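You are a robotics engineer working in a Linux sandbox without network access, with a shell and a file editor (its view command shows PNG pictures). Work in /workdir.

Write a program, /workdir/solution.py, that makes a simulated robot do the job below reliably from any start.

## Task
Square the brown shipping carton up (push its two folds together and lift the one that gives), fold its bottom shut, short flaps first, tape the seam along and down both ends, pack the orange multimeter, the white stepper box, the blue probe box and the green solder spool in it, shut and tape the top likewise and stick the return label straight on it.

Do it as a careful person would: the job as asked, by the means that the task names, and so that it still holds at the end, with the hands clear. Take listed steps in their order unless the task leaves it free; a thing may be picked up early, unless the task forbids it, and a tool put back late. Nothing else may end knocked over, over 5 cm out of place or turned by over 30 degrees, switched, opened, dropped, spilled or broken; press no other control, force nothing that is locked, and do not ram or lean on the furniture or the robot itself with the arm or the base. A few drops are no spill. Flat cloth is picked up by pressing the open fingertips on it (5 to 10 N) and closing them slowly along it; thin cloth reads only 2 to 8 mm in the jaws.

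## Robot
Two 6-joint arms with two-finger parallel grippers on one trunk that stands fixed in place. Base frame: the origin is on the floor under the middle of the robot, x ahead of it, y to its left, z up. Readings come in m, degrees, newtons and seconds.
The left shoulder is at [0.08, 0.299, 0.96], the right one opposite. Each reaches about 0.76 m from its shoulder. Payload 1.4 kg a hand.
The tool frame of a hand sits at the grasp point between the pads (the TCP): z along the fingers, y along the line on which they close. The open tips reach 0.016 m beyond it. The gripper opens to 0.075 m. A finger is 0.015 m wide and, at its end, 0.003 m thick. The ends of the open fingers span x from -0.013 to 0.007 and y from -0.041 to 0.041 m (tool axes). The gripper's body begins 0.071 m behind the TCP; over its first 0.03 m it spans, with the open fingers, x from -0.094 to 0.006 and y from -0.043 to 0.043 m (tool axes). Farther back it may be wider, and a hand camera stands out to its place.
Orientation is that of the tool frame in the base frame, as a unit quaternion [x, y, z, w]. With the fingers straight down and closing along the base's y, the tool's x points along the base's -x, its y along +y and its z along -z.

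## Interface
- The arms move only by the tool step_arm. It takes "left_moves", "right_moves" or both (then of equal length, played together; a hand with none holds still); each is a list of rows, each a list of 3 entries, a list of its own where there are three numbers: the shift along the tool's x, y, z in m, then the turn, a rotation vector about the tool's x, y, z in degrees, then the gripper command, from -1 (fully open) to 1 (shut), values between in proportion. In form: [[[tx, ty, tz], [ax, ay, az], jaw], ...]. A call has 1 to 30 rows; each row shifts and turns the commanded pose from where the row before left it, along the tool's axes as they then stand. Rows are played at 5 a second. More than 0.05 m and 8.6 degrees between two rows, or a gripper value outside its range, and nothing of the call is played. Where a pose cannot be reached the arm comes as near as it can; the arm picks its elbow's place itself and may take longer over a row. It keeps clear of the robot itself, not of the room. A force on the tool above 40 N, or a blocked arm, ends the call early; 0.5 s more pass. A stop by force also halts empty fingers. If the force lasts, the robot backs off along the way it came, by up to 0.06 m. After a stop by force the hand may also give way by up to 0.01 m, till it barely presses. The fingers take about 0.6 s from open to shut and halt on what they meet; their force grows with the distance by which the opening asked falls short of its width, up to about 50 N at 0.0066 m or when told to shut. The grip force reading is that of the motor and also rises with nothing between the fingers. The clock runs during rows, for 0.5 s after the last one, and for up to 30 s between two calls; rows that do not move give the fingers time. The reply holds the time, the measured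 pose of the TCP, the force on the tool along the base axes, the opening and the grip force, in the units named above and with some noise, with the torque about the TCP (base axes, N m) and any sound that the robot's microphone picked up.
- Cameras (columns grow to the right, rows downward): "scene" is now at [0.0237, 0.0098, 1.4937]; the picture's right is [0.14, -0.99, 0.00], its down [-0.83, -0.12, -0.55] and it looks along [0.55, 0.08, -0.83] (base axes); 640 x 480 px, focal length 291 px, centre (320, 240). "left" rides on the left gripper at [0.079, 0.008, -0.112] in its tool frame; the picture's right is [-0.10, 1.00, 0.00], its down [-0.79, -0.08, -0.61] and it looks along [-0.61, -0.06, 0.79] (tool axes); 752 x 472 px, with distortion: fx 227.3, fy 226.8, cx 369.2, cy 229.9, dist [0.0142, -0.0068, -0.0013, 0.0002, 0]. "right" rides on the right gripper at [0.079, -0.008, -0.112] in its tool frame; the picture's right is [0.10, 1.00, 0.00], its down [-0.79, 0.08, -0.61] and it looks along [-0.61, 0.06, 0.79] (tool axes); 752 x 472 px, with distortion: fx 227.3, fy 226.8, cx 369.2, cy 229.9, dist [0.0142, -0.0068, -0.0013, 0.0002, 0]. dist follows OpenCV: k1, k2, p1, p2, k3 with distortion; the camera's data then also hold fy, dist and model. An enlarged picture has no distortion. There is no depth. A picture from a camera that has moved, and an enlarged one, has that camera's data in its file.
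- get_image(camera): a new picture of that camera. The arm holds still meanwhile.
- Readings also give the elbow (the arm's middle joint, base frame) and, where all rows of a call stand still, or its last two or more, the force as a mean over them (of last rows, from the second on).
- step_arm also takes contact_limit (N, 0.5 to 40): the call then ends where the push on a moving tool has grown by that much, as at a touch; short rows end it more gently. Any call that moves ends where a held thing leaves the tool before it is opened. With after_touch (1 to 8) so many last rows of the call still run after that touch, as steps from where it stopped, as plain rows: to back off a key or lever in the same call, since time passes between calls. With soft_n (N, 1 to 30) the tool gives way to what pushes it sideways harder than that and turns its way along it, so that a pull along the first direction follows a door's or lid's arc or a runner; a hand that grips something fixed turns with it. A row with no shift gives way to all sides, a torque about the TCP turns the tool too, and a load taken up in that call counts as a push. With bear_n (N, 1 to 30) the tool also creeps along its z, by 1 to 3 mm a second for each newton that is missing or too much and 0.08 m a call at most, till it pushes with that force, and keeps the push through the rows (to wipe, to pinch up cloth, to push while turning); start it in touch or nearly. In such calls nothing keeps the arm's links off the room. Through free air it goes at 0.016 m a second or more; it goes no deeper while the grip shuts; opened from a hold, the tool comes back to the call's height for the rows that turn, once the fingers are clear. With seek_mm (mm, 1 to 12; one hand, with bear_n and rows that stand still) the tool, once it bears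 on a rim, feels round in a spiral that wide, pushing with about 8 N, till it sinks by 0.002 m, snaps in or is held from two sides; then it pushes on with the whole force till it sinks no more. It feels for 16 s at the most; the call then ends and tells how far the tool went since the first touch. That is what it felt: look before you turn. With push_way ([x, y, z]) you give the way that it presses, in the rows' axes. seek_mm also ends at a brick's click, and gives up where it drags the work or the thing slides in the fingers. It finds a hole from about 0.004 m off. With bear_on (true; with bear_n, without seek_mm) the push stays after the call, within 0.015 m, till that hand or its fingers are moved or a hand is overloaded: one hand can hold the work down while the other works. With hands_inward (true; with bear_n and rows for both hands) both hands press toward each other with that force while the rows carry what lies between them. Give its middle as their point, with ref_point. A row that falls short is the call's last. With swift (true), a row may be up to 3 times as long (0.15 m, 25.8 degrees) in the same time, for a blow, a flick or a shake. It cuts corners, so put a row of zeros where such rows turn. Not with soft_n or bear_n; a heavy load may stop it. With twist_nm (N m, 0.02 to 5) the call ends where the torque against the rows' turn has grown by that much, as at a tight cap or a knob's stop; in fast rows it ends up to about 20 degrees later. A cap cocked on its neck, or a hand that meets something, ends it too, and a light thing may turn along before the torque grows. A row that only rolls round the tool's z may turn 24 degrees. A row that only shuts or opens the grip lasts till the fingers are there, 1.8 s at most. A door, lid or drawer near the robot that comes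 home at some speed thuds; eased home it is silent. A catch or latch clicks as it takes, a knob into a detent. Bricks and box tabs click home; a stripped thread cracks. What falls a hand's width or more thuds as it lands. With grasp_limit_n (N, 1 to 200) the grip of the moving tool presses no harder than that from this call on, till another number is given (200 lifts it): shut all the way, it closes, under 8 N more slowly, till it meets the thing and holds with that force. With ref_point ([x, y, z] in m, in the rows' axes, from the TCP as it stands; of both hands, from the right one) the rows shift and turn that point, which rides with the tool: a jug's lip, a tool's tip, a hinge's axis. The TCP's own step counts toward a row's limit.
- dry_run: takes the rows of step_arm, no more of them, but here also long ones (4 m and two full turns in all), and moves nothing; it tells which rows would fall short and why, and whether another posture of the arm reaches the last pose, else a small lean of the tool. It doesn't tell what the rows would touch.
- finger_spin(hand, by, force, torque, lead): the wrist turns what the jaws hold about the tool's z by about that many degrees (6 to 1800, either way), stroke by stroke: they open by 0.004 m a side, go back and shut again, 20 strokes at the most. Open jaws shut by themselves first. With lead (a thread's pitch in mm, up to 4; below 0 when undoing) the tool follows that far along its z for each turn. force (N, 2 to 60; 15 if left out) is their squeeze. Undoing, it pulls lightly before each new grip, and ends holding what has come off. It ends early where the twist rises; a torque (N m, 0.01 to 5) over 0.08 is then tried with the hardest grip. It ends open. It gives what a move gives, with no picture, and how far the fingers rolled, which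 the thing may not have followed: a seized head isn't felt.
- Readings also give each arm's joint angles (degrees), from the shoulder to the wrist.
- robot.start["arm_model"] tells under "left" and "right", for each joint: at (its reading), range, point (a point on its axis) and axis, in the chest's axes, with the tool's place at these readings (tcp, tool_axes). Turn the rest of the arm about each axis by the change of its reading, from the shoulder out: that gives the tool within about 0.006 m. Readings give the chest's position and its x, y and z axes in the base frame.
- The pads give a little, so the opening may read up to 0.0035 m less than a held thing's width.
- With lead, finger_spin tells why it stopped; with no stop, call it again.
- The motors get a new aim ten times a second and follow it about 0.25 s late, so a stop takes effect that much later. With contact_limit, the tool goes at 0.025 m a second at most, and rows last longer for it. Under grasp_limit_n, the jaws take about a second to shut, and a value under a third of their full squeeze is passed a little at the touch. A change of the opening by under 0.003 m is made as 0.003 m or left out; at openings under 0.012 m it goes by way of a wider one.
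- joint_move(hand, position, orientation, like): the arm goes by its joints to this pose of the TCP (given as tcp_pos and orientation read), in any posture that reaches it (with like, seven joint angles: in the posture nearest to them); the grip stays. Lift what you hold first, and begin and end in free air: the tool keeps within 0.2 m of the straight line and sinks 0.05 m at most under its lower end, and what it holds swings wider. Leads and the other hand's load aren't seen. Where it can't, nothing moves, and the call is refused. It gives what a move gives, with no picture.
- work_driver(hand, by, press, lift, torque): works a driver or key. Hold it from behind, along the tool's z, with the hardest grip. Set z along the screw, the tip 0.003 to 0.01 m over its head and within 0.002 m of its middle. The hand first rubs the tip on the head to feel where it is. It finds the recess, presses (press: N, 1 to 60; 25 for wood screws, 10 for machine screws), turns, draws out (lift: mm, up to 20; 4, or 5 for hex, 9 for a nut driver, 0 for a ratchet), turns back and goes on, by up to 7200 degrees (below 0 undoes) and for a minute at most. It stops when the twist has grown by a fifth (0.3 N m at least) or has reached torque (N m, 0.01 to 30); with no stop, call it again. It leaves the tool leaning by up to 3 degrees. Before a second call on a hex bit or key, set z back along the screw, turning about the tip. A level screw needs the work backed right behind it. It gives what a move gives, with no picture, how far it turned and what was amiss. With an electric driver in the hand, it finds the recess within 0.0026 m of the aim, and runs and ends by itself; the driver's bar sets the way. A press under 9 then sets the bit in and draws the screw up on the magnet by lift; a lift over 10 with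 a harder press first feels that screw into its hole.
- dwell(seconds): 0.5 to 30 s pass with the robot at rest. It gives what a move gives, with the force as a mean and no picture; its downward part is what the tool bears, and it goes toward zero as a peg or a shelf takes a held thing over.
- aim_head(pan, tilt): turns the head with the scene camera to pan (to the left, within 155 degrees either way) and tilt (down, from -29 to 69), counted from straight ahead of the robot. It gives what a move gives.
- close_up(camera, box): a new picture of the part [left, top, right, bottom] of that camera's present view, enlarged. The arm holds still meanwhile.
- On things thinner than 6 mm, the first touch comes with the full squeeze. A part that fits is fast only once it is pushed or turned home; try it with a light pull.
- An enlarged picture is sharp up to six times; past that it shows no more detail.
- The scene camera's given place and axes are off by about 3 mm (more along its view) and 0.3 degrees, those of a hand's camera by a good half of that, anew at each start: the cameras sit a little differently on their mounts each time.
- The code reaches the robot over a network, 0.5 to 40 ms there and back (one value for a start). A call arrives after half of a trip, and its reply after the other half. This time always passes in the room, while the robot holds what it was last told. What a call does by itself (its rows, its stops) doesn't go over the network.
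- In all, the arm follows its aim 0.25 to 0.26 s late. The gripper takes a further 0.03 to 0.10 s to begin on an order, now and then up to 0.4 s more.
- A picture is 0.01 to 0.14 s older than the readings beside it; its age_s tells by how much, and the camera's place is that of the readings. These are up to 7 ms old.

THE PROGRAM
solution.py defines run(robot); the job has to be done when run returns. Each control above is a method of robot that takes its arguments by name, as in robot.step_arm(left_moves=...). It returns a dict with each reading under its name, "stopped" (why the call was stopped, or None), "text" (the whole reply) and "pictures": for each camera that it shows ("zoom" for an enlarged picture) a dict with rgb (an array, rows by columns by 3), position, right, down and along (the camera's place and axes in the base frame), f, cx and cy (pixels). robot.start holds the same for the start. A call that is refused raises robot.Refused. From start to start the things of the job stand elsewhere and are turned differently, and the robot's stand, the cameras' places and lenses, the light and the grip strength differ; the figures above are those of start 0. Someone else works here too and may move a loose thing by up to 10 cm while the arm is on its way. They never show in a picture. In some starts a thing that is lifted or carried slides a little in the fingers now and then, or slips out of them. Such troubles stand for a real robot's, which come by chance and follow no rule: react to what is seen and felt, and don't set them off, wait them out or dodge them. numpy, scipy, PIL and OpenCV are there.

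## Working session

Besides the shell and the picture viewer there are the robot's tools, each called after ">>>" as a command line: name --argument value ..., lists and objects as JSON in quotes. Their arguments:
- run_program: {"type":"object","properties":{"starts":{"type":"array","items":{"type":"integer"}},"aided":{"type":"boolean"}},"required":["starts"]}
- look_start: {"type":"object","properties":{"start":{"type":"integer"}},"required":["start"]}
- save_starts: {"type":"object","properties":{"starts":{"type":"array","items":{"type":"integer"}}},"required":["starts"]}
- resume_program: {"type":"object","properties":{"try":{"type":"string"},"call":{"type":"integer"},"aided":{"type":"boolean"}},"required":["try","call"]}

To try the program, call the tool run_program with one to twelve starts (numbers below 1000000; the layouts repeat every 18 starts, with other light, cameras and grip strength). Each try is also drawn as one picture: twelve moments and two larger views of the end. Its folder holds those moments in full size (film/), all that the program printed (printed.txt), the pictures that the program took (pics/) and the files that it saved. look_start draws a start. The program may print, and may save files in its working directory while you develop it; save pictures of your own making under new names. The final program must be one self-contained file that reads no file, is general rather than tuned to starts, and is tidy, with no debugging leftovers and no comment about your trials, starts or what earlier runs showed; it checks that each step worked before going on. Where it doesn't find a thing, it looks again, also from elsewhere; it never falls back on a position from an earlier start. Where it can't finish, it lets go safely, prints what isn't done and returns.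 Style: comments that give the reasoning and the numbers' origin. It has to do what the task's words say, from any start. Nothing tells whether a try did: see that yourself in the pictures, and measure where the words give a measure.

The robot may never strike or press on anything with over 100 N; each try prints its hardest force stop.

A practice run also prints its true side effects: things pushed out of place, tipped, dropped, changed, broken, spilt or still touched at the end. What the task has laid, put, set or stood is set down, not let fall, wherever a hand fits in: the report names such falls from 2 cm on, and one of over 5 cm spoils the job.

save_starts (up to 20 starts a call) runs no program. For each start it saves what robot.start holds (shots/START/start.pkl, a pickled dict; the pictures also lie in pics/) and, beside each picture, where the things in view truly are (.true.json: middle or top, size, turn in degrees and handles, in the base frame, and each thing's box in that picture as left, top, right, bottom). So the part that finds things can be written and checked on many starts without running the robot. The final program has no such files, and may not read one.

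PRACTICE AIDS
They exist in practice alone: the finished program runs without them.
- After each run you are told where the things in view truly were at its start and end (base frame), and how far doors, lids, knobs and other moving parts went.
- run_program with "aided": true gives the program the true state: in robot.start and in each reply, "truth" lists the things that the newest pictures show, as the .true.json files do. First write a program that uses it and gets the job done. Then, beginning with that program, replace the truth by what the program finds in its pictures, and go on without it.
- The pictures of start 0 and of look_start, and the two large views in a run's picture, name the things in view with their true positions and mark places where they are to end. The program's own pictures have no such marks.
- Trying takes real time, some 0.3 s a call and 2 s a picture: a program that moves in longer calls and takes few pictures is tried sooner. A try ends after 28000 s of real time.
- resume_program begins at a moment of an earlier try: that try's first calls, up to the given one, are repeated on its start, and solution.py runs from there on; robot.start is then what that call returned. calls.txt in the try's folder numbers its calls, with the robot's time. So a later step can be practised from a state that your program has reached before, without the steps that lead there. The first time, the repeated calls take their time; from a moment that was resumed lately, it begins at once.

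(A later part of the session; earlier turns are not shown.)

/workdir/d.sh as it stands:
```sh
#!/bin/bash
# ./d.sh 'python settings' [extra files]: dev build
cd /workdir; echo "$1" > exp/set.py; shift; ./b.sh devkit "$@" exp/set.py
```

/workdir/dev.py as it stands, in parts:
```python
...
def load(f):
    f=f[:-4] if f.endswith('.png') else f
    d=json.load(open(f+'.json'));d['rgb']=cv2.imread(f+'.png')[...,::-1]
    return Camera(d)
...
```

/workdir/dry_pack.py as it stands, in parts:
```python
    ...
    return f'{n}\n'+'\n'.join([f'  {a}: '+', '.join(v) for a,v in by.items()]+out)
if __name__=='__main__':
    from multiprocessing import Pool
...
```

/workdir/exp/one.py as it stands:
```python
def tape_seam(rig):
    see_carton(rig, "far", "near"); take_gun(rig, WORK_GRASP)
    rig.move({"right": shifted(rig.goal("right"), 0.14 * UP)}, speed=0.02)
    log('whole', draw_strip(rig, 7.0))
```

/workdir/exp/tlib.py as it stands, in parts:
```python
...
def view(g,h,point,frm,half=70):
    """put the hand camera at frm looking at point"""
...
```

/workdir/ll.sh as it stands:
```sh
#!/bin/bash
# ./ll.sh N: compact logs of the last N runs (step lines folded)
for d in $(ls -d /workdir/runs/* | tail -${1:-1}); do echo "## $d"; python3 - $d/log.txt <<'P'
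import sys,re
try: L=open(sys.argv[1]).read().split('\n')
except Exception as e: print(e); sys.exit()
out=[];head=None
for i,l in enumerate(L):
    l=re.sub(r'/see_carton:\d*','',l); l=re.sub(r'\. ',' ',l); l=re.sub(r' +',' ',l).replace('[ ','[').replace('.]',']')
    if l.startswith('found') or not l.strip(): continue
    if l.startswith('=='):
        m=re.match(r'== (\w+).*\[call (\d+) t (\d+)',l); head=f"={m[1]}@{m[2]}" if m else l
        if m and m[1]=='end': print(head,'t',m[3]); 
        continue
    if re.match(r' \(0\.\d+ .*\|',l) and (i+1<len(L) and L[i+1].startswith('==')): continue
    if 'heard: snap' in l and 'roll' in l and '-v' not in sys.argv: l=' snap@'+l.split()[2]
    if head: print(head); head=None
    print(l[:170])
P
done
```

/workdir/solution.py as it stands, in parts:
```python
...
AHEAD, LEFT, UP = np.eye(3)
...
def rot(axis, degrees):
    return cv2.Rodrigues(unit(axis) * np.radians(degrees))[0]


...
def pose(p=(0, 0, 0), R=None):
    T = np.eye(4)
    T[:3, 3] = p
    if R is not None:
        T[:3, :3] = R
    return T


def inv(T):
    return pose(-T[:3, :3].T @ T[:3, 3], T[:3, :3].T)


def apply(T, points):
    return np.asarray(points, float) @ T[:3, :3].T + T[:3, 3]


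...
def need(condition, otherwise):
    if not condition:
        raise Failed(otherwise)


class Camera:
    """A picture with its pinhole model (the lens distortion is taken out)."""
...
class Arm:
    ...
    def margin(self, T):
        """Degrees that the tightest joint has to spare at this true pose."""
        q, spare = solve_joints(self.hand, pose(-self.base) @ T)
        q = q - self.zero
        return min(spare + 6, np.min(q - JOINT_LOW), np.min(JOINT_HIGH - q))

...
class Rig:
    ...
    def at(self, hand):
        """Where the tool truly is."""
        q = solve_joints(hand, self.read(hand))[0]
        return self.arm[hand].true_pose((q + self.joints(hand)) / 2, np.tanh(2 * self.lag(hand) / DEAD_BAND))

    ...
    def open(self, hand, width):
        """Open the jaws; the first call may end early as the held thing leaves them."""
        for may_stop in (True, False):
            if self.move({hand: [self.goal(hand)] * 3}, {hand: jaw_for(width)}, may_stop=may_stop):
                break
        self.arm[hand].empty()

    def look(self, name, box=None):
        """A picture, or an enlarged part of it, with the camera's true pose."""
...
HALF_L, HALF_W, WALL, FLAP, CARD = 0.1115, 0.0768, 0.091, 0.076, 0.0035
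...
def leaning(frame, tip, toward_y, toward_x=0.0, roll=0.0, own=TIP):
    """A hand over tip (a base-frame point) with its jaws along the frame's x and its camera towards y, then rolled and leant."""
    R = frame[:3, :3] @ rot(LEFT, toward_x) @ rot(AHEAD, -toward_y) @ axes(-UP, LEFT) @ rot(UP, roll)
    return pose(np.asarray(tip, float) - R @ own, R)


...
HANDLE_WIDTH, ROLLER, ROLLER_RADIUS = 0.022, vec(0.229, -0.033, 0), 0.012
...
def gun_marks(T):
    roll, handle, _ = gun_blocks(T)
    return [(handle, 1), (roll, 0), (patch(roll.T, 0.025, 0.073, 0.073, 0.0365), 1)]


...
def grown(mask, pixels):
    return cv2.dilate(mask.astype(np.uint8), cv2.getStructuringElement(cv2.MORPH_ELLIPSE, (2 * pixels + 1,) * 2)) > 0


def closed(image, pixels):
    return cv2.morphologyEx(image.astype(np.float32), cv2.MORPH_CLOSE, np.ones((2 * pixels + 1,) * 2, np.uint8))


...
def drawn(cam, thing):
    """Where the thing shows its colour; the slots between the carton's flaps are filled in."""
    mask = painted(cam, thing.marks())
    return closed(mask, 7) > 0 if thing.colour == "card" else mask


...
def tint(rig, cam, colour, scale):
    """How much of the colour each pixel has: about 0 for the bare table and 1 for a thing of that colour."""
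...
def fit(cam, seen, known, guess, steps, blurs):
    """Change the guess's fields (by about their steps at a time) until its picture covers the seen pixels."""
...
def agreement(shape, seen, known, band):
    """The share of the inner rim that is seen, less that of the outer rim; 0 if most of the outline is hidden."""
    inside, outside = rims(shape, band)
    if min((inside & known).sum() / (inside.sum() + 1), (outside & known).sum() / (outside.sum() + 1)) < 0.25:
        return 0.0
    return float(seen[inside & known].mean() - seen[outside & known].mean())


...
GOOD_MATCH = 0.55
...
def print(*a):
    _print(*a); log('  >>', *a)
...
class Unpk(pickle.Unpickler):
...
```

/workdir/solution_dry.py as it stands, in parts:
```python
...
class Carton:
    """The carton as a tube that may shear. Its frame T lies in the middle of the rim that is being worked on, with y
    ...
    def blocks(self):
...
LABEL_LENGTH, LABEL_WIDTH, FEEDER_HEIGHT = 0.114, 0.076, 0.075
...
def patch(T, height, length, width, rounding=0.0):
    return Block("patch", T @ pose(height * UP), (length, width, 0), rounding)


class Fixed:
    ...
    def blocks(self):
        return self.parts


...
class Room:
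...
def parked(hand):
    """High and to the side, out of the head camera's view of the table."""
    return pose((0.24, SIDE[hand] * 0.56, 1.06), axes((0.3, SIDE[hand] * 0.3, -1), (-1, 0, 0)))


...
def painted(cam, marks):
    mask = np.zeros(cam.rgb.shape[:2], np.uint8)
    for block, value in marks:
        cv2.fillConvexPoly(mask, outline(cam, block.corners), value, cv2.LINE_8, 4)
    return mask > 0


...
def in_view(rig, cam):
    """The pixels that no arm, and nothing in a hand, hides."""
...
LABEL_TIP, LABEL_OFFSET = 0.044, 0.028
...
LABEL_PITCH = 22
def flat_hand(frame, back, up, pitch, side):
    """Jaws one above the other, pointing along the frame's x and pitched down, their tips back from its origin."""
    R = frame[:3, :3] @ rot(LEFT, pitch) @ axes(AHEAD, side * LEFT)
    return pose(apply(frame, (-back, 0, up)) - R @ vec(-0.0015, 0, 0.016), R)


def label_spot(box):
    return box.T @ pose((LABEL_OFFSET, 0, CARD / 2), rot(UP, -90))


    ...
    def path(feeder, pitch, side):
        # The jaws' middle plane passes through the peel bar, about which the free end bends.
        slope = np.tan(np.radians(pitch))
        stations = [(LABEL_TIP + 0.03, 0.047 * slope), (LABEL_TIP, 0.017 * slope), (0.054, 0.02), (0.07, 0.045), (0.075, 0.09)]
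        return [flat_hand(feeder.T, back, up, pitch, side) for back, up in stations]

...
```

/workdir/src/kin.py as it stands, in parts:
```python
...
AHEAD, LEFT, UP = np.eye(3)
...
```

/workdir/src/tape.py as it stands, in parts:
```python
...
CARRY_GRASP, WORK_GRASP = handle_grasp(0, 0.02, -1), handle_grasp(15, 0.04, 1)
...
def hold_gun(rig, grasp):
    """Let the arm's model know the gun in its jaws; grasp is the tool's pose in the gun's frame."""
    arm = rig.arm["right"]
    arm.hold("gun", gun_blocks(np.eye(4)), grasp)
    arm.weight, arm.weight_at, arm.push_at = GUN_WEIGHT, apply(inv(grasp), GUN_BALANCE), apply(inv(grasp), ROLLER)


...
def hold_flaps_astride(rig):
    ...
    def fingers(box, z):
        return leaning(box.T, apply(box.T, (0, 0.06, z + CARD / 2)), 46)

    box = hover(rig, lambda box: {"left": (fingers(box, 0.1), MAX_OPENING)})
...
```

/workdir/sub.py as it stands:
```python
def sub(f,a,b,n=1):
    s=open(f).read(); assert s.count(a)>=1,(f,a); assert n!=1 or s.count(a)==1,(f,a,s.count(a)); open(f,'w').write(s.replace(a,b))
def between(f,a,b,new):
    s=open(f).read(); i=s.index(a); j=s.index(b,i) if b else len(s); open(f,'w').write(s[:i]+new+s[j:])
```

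>>> resume_program --try "116_start27" --call 314 --aided true

```text
start 27: the program ran to its end; ended at 669 s after 77 calls; force stops 0; side effects: pc gun is still touched; picture: runs/117_start27/film.png
truly, at the start (base frame, m): brown shipping carton middle [0.466, 0.131, 0.742], turned -87.0 degrees; orange multimeter middle [0.481, 0.316, 0.755], turned -129.0 degrees; brown shipping carton inside top [0.426, 0.129, 0.818], turned -87.0 degrees; white stepper box middle [0.38, 0.458, 0.759], turned 117.0 degrees; blue probe box middle [0.481, 0.451, 0.752], turned -137.0 degrees; green solder spool middle [0.48, -0.396, 0.754], turned -18.0 degrees; return label middle [0.604, 0.394, 0.815], turned -100.0 degrees; brown shipping carton back bottom flap middle [0.389, -0.023, 0.751], turned to 0.0 degrees (shut 90.0, open 0.0); white sleeve middle [0.399, 0.612, 0.762], turned 90.0 degrees; white sleeve middle [0.399, 0.638, 0.762], turned 90.0 degrees; white sleeve middle [0.399, 0.586, 0.762], turned 90.0 degrees; white sleeve middle [0.399, 0.664, 0.762], turned 90.0 degrees; brown shipping carton front bottom flap middle [0.382, 0.127, 0.742], turned to 0.0 degrees (shut 90.0, open 0.0); red thumb nut middle [0.358, 0.734, 0.746], turned -90.0 degrees; brown shipping carton back wall middle [0.473, -0.019, 0.751], turned to 178.0 degrees (shut 90.0, open 0.0); brown shipping carton left bottom flap middle [0.384, 0.162, 0.748], turned to 0.0 degrees (shut 90.0, open 0.0)
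truly, at the end (base frame, m): brown shipping carton middle [0.367, -0.072, 0.861], turned -34.0 degrees; orange multimeter middle [0.481, 0.316, 0.755], turned -129.0 degrees; brown shipping carton inside top [0.41, -0.008, 0.901], turned -34.0 degrees; white stepper box middle [0.38, 0.458, 0.759], turned 117.0 degrees; blue probe box middle [0.481, 0.451, 0.752], turned -137.0 degrees; return label middle [0.604, 0.394, 0.815], turned -100.0 degrees; blue tape gun middle [0.316, 0.047, 1.119], turned 131.0 degrees; brown shipping carton left bottom flap middle [0.35, 0.03, 0.903], turned to 90.0 degrees (shut 90.0, open 0.0); brown shipping carton front bottom flap middle [0.388, -0.04, 0.907], turned to 90.3 degrees (shut 90.0, open 0.0); brown shipping carton back bottom flap middle [0.437, 0.02, 0.907], turned to 90.3 degrees (shut 90.0, open 0.0); brown shipping carton left wall middle [0.319, 0.052, 0.861], turned to 87.4 degrees (shut 90.0, open 0.0); brown shipping carton back wall middle [0.458, 0.052, 0.861], turned to 92.6 degrees (shut 90.0, open 0.0); white sleeve middle [0.399, 0.586, 0.762], turned 90.0 degrees; white sleeve middle [0.399, 0.612, 0.762], turned 90.0 degrees; white sleeve middle [0.399, 0.638, 0.762], turned 90.0 degrees; white sleeve middle [0.399, 0.664, 0.762], turned 90.0 degrees
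truly, parts that move: brown shipping carton back bottom flap turns from 90 (shut) to 0 (open) degrees: 0 at the start, -8.6 to 90.3 on the way, 90.3 at the end; brown shipping carton front bottom flap turns from 90 (shut) to 0 (open) degrees: 0 at the start, -10.6 to 90.3 on the way, 90.3 at the end; brown shipping carton back wall turns from 90 (shut) to 0 (open) degrees: 178 at the start, 45 to 178 on the way, 92.6 at the end; brown shipping carton left bottom flap turns from 90 (shut) to 0 (open) degrees: 0 at the start, 0 to 128.8 on the way, 90 at the end; brown shipping carton left wall turns from 90 (shut) to 0 (open) degrees: 2 at the start, 2 to 135 on the way, 87.4 at the end; brown shipping carton back top flap turns from 90 (shut) to 0 (open) degrees: 0 at the start, -1 to 1.1 on the way, -0.9 at the end; brown shipping carton left top flap turns from 90 (shut) to 0 (open) degrees: 0 at the start, 0 to 0 on the way, 0 at the end; brown shipping carton front top flap turns from 90 (shut) to 0 (open) degrees: 0 at the start, 0 to 3 on the way, 1.8 at the end
```

```bash
cd /workdir && ./ll.sh 1
```

```text
## /workdir/runs/117_start27
=6@314
 1822 box [0 0] -36.0 l:[-7 57 68] m[-7 -3 1] F[1 -1 4] 
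 1822 box [0 0] -36.0 l:[0 58 43] m[0 -2 1] F[-1 -1 4] 
 1822 box [3 1] -36.0 l:[-1 55 25] m[-1 -5 3] F[-2 0 8] 
 1822 box [3 1] -36.0 l:[-1 53 11] m[-1 -7 4] F[-1 1 11] 
 1822 box [3 1] -36.0 l:[-0 55 5] m[-0 -5 1] F[-1 1 13] 
 1829 box [5 18] -35.0 r:[1 -106 -42] m[1 17 -0] F[7 -11 -4] l:[0 49 6] m[0 -11 2] F[-1 1 11] rip
 1830 box [5 28] -34.0 r:[-7 -96 -12] m[-7 28 -8] F[0 -3 -9] l:[1 49 7] m[1 -11 3] F[-0 1 11] rip
 1834 box [5 28] -34.0 r:[-1 -124 -4] m[-1 -0 -0] F[6 -10 -2] l:[1 25 5] m[1 -9 1] F[0 1 12] rip rip
 1836 box [5 28] -34.0 r:[-1 -103 18] m[-1 1 2] F[6 -10 1] l:[1 25 5] m[1 -9 1] F[-1 0 12] 
 1837 box [5 28] -34.0 r:[-2 -103 15] m[-2 0 3] F[4 -6 8] l:[1 25 5] m[1 -9 1] F[-0 -1 11] rip
 1839 box [5 28] -34.0 r:[2 -57 15] m[2 -17 4] F[4 -5 6] l:[1 25 5] m[1 -9 1] F[-1 -1 13] rip rip
 1841 box [4 28] -34.0 r:[-0 87 15] m[-0 -13 3] F[-6 -4 2] l:[61 28 2] m[3 -2 -1] F[2 1 15] ip, rip, rip, rip, rip
 1842 box [4 28] -34.0 r:[-4 97 15] m[-4 -15 3] F[-4 -4 4] l:[61 28 3] m[3 -2 -1] F[3 1 15] ip, rip, rip, rip, rip
 1843 box [4 28] -34.0 r:[-2 100 17] m[-2 -12 2] F[-3 -2 -8] l:[61 28 3] m[3 -2 -1] F[2 1 15] ip, rip, rip, rip, rip
 1846 box [3 27] -34.0 r:[-0 131 -8] m[-0 3 0] F[0 -1 0] l:[61 28 3] m[3 -2 -1] F[2 1 15] 
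 1847 box [3 26] -34.0 r:[1 125 -9] m[1 1 2] F[7 13 -4] l:[60 27 2] m[2 -3 -1] F[1 -4 15] rip
 1848 box [3 26] -34.0 r:[2 125 -40] m[2 1 5] F[-1 8 1] l:[60 27 2] m[2 -3 -1] F[2 -2 15] rip rip
 1849 box [3 26] -34.0 r:[1 128 -41] m[1 2 1] F[-3 -2 -7] l:[60 27 3] m[2 -3 -1] F[1 2 15] rip rip
 1852 box [3 26] -34.0 r:[-1 173 -19] m[-1 -0 -1] F[0 2 -11] l:[60 27 3] m[2 -3 -1] F[1 2 14] 
 snap@draw_strip:1853/roll:1819
 1853 box [3 26] -34.0 r:[3 175 81] m[3 1 -1] F[-6 2 -11] l:[60 27 3] m[2 -3 -1] F[2 2 15] snap
whole True
=end@391 t 668
```

```bash
cd /workdir && cat > tl3.py <<'E'
from solution import *
d=Unpk(open('runs/116_start27/ck_6.pkl','rb')).load(); rig=d['rig']
for x in (0.445,0.47):
  box=replace(rig.world['carton'],x=x)
  for lean in (20,25,30,35,40):
    print(x,lean,[round(rig.arm['left'].margin(leaning(box.T, apply(box.T, (0, 0.06, z + CARD / 2)), lean))) for z in (0,0.02,0.04,0.065,0.1)])
E
python3 tl3.py; python3 - <<'E'
from sub import *
sub('src/tape.py','''        return leaning(box.T, apply(box.T, (0, 0.06, z + CARD / 2)), 46)
''','''        # Up to a lean of about 30 degrees the pads' edges bear; beyond it the slick sides of the fingers do.
        return leaning(box.T, apply(box.T, (0, 0.06, z + CARD / 2)), np.interp(z, (0.005, 0.1), (ASTRIDE, 46)))
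''')
E
./d.sh 'FROM, UNTIL, TRIES, VERBOSE = ("116_start27","6"), 6, 1, False; slides("roll"); ASTRIDE=28' exp/one.py
```

```text
0.445 20 [35, 31, 26, 20, 10]
0.445 25 [44, 39, 35, 29, 20]
0.445 30 [52, 48, 43, 38, 29]
0.445 35 [60, 56, 52, 46, 38]
0.445 40 [65, 65, 60, 55, 47]
0.47 20 [32, 28, 23, 16, 5]
0.47 25 [41, 37, 33, 27, 17]
0.47 30 [50, 46, 42, 36, 27]
0.47 35 [59, 55, 51, 45, 37]
0.47 40 [68, 64, 59, 54, 46]
```

>>> resume_program --try "116_start27" --call 314 --aided true

```text
start 27: the program ran to its end; ended at 669 s after 73 calls; force stops 0; side effects: pc gun is still touched; picture: runs/118_start27/film.png
truly, at the start (base frame, m): brown shipping carton middle [0.466, 0.131, 0.742], turned -87.0 degrees; orange multimeter middle [0.481, 0.316, 0.755], turned -129.0 degrees; brown shipping carton inside top [0.426, 0.129, 0.818], turned -87.0 degrees; white stepper box middle [0.38, 0.458, 0.759], turned 117.0 degrees; blue probe box middle [0.481, 0.451, 0.752], turned -137.0 degrees; green solder spool middle [0.48, -0.396, 0.754], turned -18.0 degrees; return label middle [0.604, 0.394, 0.815], turned -100.0 degrees; brown shipping carton back bottom flap middle [0.389, -0.023, 0.751], turned to 0.0 degrees (shut 90.0, open 0.0); white sleeve middle [0.399, 0.612, 0.762], turned 90.0 degrees; white sleeve middle [0.399, 0.638, 0.762], turned 90.0 degrees; white sleeve middle [0.399, 0.586, 0.762], turned 90.0 degrees; white sleeve middle [0.399, 0.664, 0.762], turned 90.0 degrees; brown shipping carton front bottom flap middle [0.382, 0.127, 0.742], turned to 0.0 degrees (shut 90.0, open 0.0); red thumb nut middle [0.358, 0.734, 0.746], turned -90.0 degrees; brown shipping carton back wall middle [0.473, -0.019,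 0.751], turned to 178.0 degrees (shut 90.0, open 0.0); brown shipping carton left bottom flap middle [0.384, 0.162, 0.748], turned to 0.0 degrees (shut 90.0, open 0.0)
truly, at the end (base frame, m): brown shipping carton middle [0.39, -0.087, 0.861], turned -36.0 degrees; orange multimeter middle [0.481, 0.316, 0.755], turned -129.0 degrees; brown shipping carton inside top [0.434, -0.025, 0.901], turned -36.0 degrees; white stepper box middle [0.38, 0.458, 0.759], turned 117.0 degrees; blue probe box middle [0.481, 0.451, 0.752], turned -137.0 degrees; return label middle [0.604, 0.394, 0.815], turned -100.0 degrees; blue tape gun middle [0.337, 0.033, 1.115], turned 137.0 degrees; brown shipping carton left bottom flap middle [0.376, 0.015, 0.903], turned to 90.0 degrees (shut 90.0, open 0.0); brown shipping carton front bottom flap middle [0.412, -0.056, 0.907], turned to 90.3 degrees (shut 90.0, open 0.0); brown shipping carton back bottom flap middle [0.462, 0.003, 0.907], turned to 90.3 degrees (shut 90.0, open 0.0); brown shipping carton left wall middle [0.346, 0.039, 0.861], turned to 87.4 degrees (shut 90.0, open 0.0); brown shipping carton back wall middle [0.484, 0.034, 0.861], turned to 92.6 degrees (shut 90.0, open 0.0); white sleeve middle [0.399, 0.586, 0.762], turned 90.0 degrees; white sleeve middle [0.399, 0.612, 0.762], turned 90.0 degrees; white sleeve middle [0.399, 0.638, 0.762], turned 90.0 degrees; white sleeve middle [0.399, 0.664, 0.762], turned 90.0 degrees
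truly, parts that move: brown shipping carton back bottom flap turns from 90 (shut) to 0 (open) degrees: 0 at the start, 0 to 90.3 on the way, 90.3 at the end; brown shipping carton front bottom flap turns from 90 (shut) to 0 (open) degrees: 0 at the start, 0 to 90.3 on the way, 90.3 at the end; brown shipping carton back wall turns from 90 (shut) to 0 (open) degrees: 178 at the start, 92.5 to 178 on the way, 92.6 at the end; brown shipping carton left bottom flap turns from 90 (shut) to 0 (open) degrees: 0 at the start, 0 to 90 on the way, 90 at the end; brown shipping carton front top flap turns from 90 (shut) to 0 (open) degrees: 0.8 at the start, -0.2 to 0.8 on the way, -0.2 at the end; brown shipping carton right bottom flap turns from 90 (shut) to 0 (open) degrees: 88.8 at the start, 88.8 to 90 on the way, 90 at the end; brown shipping carton right wall turns from 90 (shut) to 0 (open) degrees: 87.5 at the start, 87.5 to 87.5 on the way, 87.5 at the end; brown shipping carton right top flap turns from 90 (shut) to 0 (open) degrees: -0 at the start, -0 to -0 on the way, -0 at the end
```

```bash
cd /workdir && ./ll.sh 1 | head -9
```

```text
## /workdir/runs/118_start27
=6@314
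 1830 box [0 0] -36.0 r:[-1 -124 -43] m[-1 -1 -2] F[5 -13 -3] l:[-3 58 4] m[-3 -2 -0] F[-1 3 17] rip
 1831 box [0 0] -36.0 r:[-4 -123 -13] m[-4 1 -8] F[-0 -7 -10] l:[-2 58 4] m[-2 -2 0] F[-1 3 18] rip rip
 1835 box [0 0] -36.0 r:[-5 -125 -13] m[-5 -2 -9] F[-2 4 -9] l:[-2 60 4] m[-2 -1 0] F[-2 -1 17] rip rip
 1837 box [0 0] -36.0 r:[-2 -101 14] m[-2 2 -2] F[7 -9 1] l:[-2 59 4] m[-2 -2 0] F[-1 -1 18] 
 1838 box [0 0] -36.0 r:[-2 -102 11] m[-2 1 -1] F[4 -6 7] l:[-2 59 4] m[-2 -2 0] F[-1 0 18] rip
 1840 box [0 0] -36.0 r:[-1 -57 12] m[-1 -17 -0] F[5 -7 7] l:[-2 59 4] m[-2 -2 0] F[-1 -0 18] rip rip
 1842 box [0 0] -36.0 r:[-5 84 11] m[-5 -16 -1] F[-3 -3 6] l:[58 29 2] m[0 -1 -1] F[-1 0 12] rip rip, rip, rip, rip
```

```bash
cd /workdir && python3 - <<'E'
from sub import *
sub('src/tape.py','(ASTRIDE, 46)','(28, 44)')
E
ls runs/116_start29/pics/00[0-9]_*.png | head; python3 - <<'E'
import cv2,glob
fs=sorted(glob.glob('/workdir/runs/116_start29/pics/00*_zoom.png'))
im=cv2.imread(fs[1]); print(im.shape)
cv2.imwrite('/workdir/pics/m.png',cv2.resize(im[40:300,130:530],None,fx=2.2,fy=2.2,interpolation=cv2.INTER_CUBIC))
E
```

```text
runs/116_start29/pics/000_left.png
runs/116_start29/pics/000_right.png
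runs/116_start29/pics/000_scene.png
runs/116_start29/pics/004_scene.png
runs/116_start29/pics/005_zoom.png
runs/116_start29/pics/006_zoom.png
runs/116_start29/pics/007_zoom.png
(480, 640, 3)
```

View /workdir/pics/m.png

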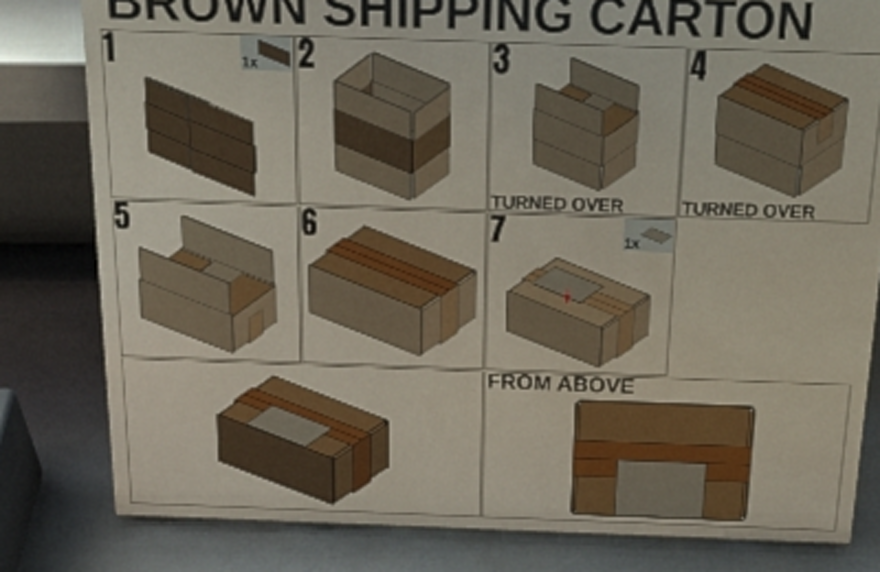

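```bash
cd /workdir && R=runs/116_start; python3 - <<'E'
import cv2,glob,numpy as np
R='/workdir/runs/116_start'
fs=[R+'27/s_0346_heldhand_gun.png',R+'28/s_0383_heldhand_gun.png',R+'29/s_0238_heldhand_gun.png',glob.glob(R+'28/s_*_heldhand_label.png')[0],glob.glob(R+'28/s_*_held_label.png')[0],glob.glob(R+'27/s_079*_mishap_right.png')[0]]
ims=[cv2.resize(cv2.imread(f),(480,301 if 'held_label' not in f else 360))[:301] for f in fs]
cv2.imwrite('/workdir/pics/m.png',np.vstack([np.hstack(ims[:3]),np.hstack(ims[3:])]))
E
```

```text
(no output)
```

View /workdir/pics/m.png

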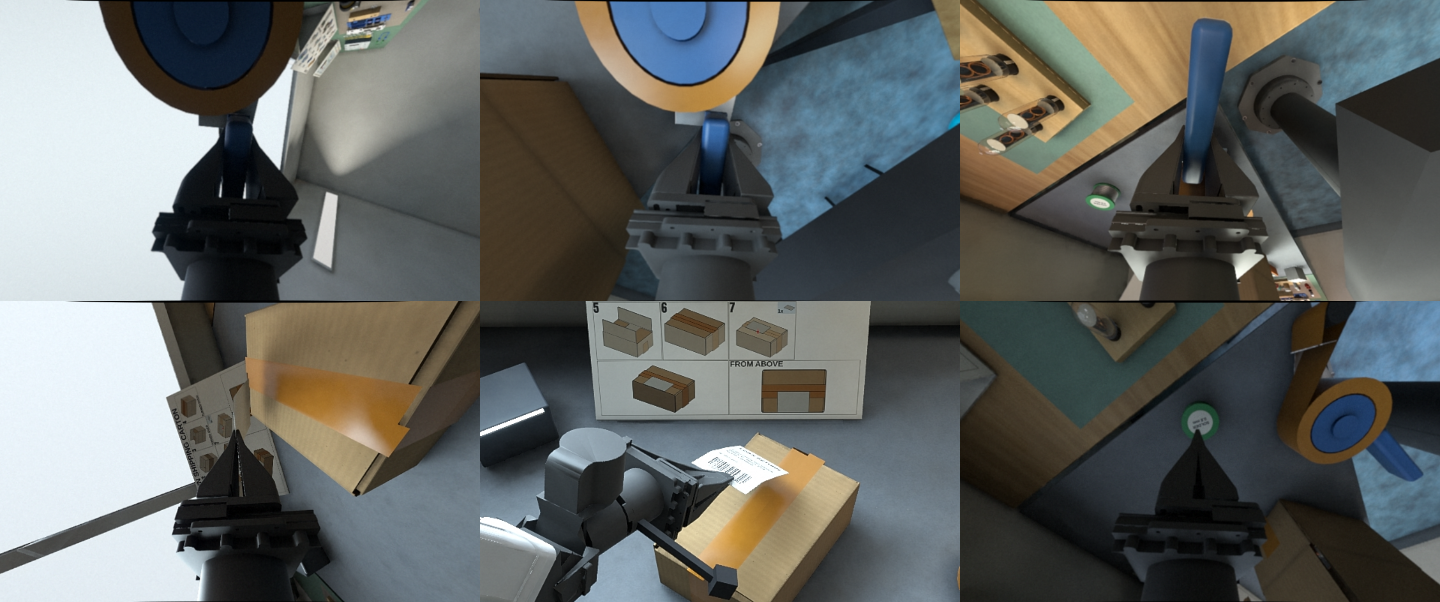

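```bash
cd /workdir && python3 - <<'E'
from sub import *
between('src/tape.py','def see_held_gun','def take_gun','''@dataclass
class HeldGun:
    """The gun as it may have slid in the jaws from its grasp: along the handle, and tipping about the pads."""
    tool: np.ndarray
    grasp: np.ndarray
    along: float = 0.0
    tipped: float = 0.0
    colour = "blue"

    @property
    def slid_grasp(self):
        return pose(self.along * AHEAD) @ self.grasp @ pose(R=rot(LEFT, self.tipped))

    def marks(self):
        return gun_marks(self.tool @ inv(self.slid_grasp))[-1:]


def see_held_gun(rig):
    """Measure how the gun sits in the jaws from the blue hub of its roll, which fills the hand camera's view."""
    cam, gun = rig.look("right"), HeldGun(rig.at("right"), WORK_GRASP)
    seen = closed(tint(rig, cam, "blue", None) > 0.4, 3) > 0
    for blurs in ((24, 12), (8, 4), (4, 2)):
        # Only the roll round the hub is sure not to be blue.
        known = grown(drawn(cam, gun), 20) & cam.rgb.any(-1)
        gun = fit(cam, seen, known, gun, dict(along=0.001, tipped=0.5), blurs)
    roller = np.linalg.norm(apply(inv(gun.slid_grasp), ROLLER) - apply(inv(WORK_GRASP), ROLLER))
    need(agreement(drawn(cam, gun), seen, known, 6) > GOOD_MATCH and roller < 0.025, "the tape gun has slid in the jaws")
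    hold_gun(rig, gun.slid_grasp)


''')
E
./d.sh pass; cat > tl4.py <<'E'
from solution import *
import solution as S, glob
def load(f):
    j=json.load(open(f[:-4]+'.json')); c=Camera.__new__(Camera); c.rgb=cv2.imread(f)[...,::-1].copy(); c.K=np.array(j['K']); c.T=np.array(j['T']); return c
class R: pass
if __name__=='__main__':
  ims=[]
  for f in sorted(glob.glob('runs/11[56]_*/s_*heldhand_gun.png')):
    d=pickle.load(open(f.replace('heldhand_gun.png','gun.pkl'),'rb'))
    if not np.allclose(d['grasp'],WORK_GRASP): continue
    cam=load(f); r=R(); r.grey=d['grey']; gun=HeldGun(d['T'],WORK_GRASP)
    seen = closed(tint(r, cam, "blue", None) > 0.4, 3) > 0
    for blurs in ((24, 12), (8, 4), (4, 2)):
        known = grown(drawn(cam, gun), 20) & cam.rgb.any(-1)
        gun = fit(cam, seen, known, gun, dict(along=0.001, tipped=0.5), blurs)
    print(f[9:23],'%.1f %.1f'%(1000*gun.along,gun.tipped),(1000*(apply(inv(gun.slid_grasp), ROLLER) - apply(inv(WORK_GRASP), ROLLER))).round(0),'%.2f'%agreement(drawn(cam, gun), seen, known, 6))
    im=cam.rgb[...,::-1].copy(); cv2.drawContours(im,cv2.findContours(np.uint8(drawn(cam,gun)),0,1)[0],-1,(0,255,0),1); ims.append(im[:200,200:520])
  cv2.imwrite('pics/m.png',np.hstack(ims[::5][:4]))
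E
python3 tl4.py
```

```text
start25/s_0395 0.0 -0.2 [ 0.  0. -1.] 1.00
start25/s_0431 1.3 1.0 [-2.  0.  3.] 1.00
start25/s_0840 -0.4 -0.2 [ 1.  0. -1.] 1.00
start25/s_0876 0.7 0.6 [-1.  0.  2.] 1.00
start27/s_0346 0.6 -1.1 [ 0.  0. -4.] 1.00
start27/s_0377 -2.8 1.7 [1. 0. 6.] 0.99
start27/s_0416 0.2 -1.5 [ 1.  0. -5.] 1.00
start27/s_0438 -0.4 3.6 [-3.  0. 12.] 1.00
start27/s_0479 0.4 -1.2 [ 1.  0. -4.] 1.00
start27/s_0514 0.9 0.2 [-1.  0.  0.] 0.96
start27/s_0982 -1.5 -1.4 [ 2.  0. -4.] 1.00
start27/s_1014 -0.8 2.9 [-2.  0.  9.] 1.00
start28/s_0349 -0.7 -1.4 [ 2.  0. -4.] 0.99
start28/s_0383 0.6 2.3 [-2.  0.  7.] 0.86
start28/s_0837 0.2 -0.4 [ 0.  0. -1.] 0.96
start28/s_0871 1.1 3.3 [-4.  0. 10.] 0.73
start29/s_0372 -0.3 -0.3 [ 1.  0. -1.] 1.00
start29/s_0408 1.6 0.5 [-2.  0.  1.] 1.00
start29/s_0829 -0.6 0.1 [1. 0. 0.] 1.00
start29/s_0864 1.7 1.5 [-3.  0.  4.] 1.00
start30/s_0374 -2.7 -1.6 [ 4.  0. -4.] 1.00
start30/s_0409 -0.7 0.7 [0. 0. 3.] 0.85
start30/s_0855 -2.6 -2.4 [ 4.  0. -7.] 1.00
start30/s_0889 -0.9 0.5 [0. 0. 2.] 0.84
```

```bash
cd /workdir && cat > tl5.py <<'E'
from tl4 import *
@dataclass
class HeldLabel:
    """The label as it hangs from the jaws: shifted and turned between them, and drooping evenly by so many degrees."""
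    frame: np.ndarray
    x: float = 0.0
    y: float = 0.0
    yaw: float = 0.0
    droop: float = 30.0
    colour = "white"

    def marks(self):
        pinched, step = LABEL_LENGTH / 2 - LABEL_TIP, (LABEL_LENGTH / 2 + LABEL_TIP) / 6
        T = self.frame @ pose(R=rot(LEFT, LABEL_PITCH)) @ pose((self.x, self.y, 0), rot(UP, self.yaw))
        marks = [(patch(T @ pose(-pinched / 2 * AHEAD), 0, pinched, LABEL_WIDTH), 1)]
        for share in np.diff(1 - np.linspace(1, 0, 7) ** 3):
            T = T @ pose(R=rot(LEFT, share * self.droop)) @ pose(step * AHEAD)
            marks.append((patch(T @ pose(-step / 2 * AHEAD), 0, step, LABEL_WIDTH), 1))
        return marks
ims=[]
for f in sorted(glob.glob('runs/116_*/s_*held_label.png')):
    n=int(f.split('s_')[-1][:4]); d=pickle.load(open(f.replace('%04d_held_label.png'%n,'%04d_label.pkl'%(n+1)),'rb'))
    rig=Unpk(open(os.path.dirname(f)+'/ck_16.pkl','rb')).load()['rig']
    T=d['T']; rig.at=lambda h:T if h=='left' else parked('right'); rig.width=lambda h:0.0
    cam=load(f); side=np.sign((inv(label_spot(Carton(**d['box'])))@T)[1,0])
    frame=T@inv(flat_hand(np.eye(4),0,0,LABEL_PITCH,side))
    lab=HeldLabel(frame)
    tinted=tint(rig,cam,'white',0.0006)
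    shape=drawn(cam,lab)
    known=in_view(rig,cam)&grown(shape,30)&~painted(cam,[(rig.world['leaflet'].blocks()[0],1)])
    i,o=[np.median(tinted[p&known]) for p in (shape,~shape)]
    seen=tinted>(i+o)/2
    lab=fit(cam,seen,known,lab,dict(x=0.001,y=0.001,yaw=1.0,droop=2.0),(12,6,3))
    print(f[9:16],side,'%.1f %.1f yaw %.1f droop %.0f'%(1000*lab.x,1000*lab.y,lab.yaw,lab.droop),'%.2f'%agreement(drawn(cam,lab),seen,known,3),round(i,2),round(o,2))
    im=cam.rgb[...,::-1].copy(); im[~known]//=2; cv2.drawContours(im,cv2.findContours(np.uint8(drawn(cam,lab)),0,1)[0],-1,(0,0,255),1); ims.append(cv2.resize(im[140:320,250:450],None,fx=1.7,fy=1.7))
cv2.imwrite('pics/m.png',np.hstack(ims))
E
python3 tl5.py
```

```text
start27 -1.0 -2.3 1.2 yaw 0.3 droop 15 1.00 1.75 0.16
start28 -1.0 1.2 6.9 yaw 0.2 droop 15 1.00 1.4 0.28
start29 -1.0 -2.4 0.8 yaw 1.2 droop 15 1.00 2.27 0.26
start30 -1.0 1.3 -1.9 yaw -0.1 droop 15 1.00 1.52 0.17
```

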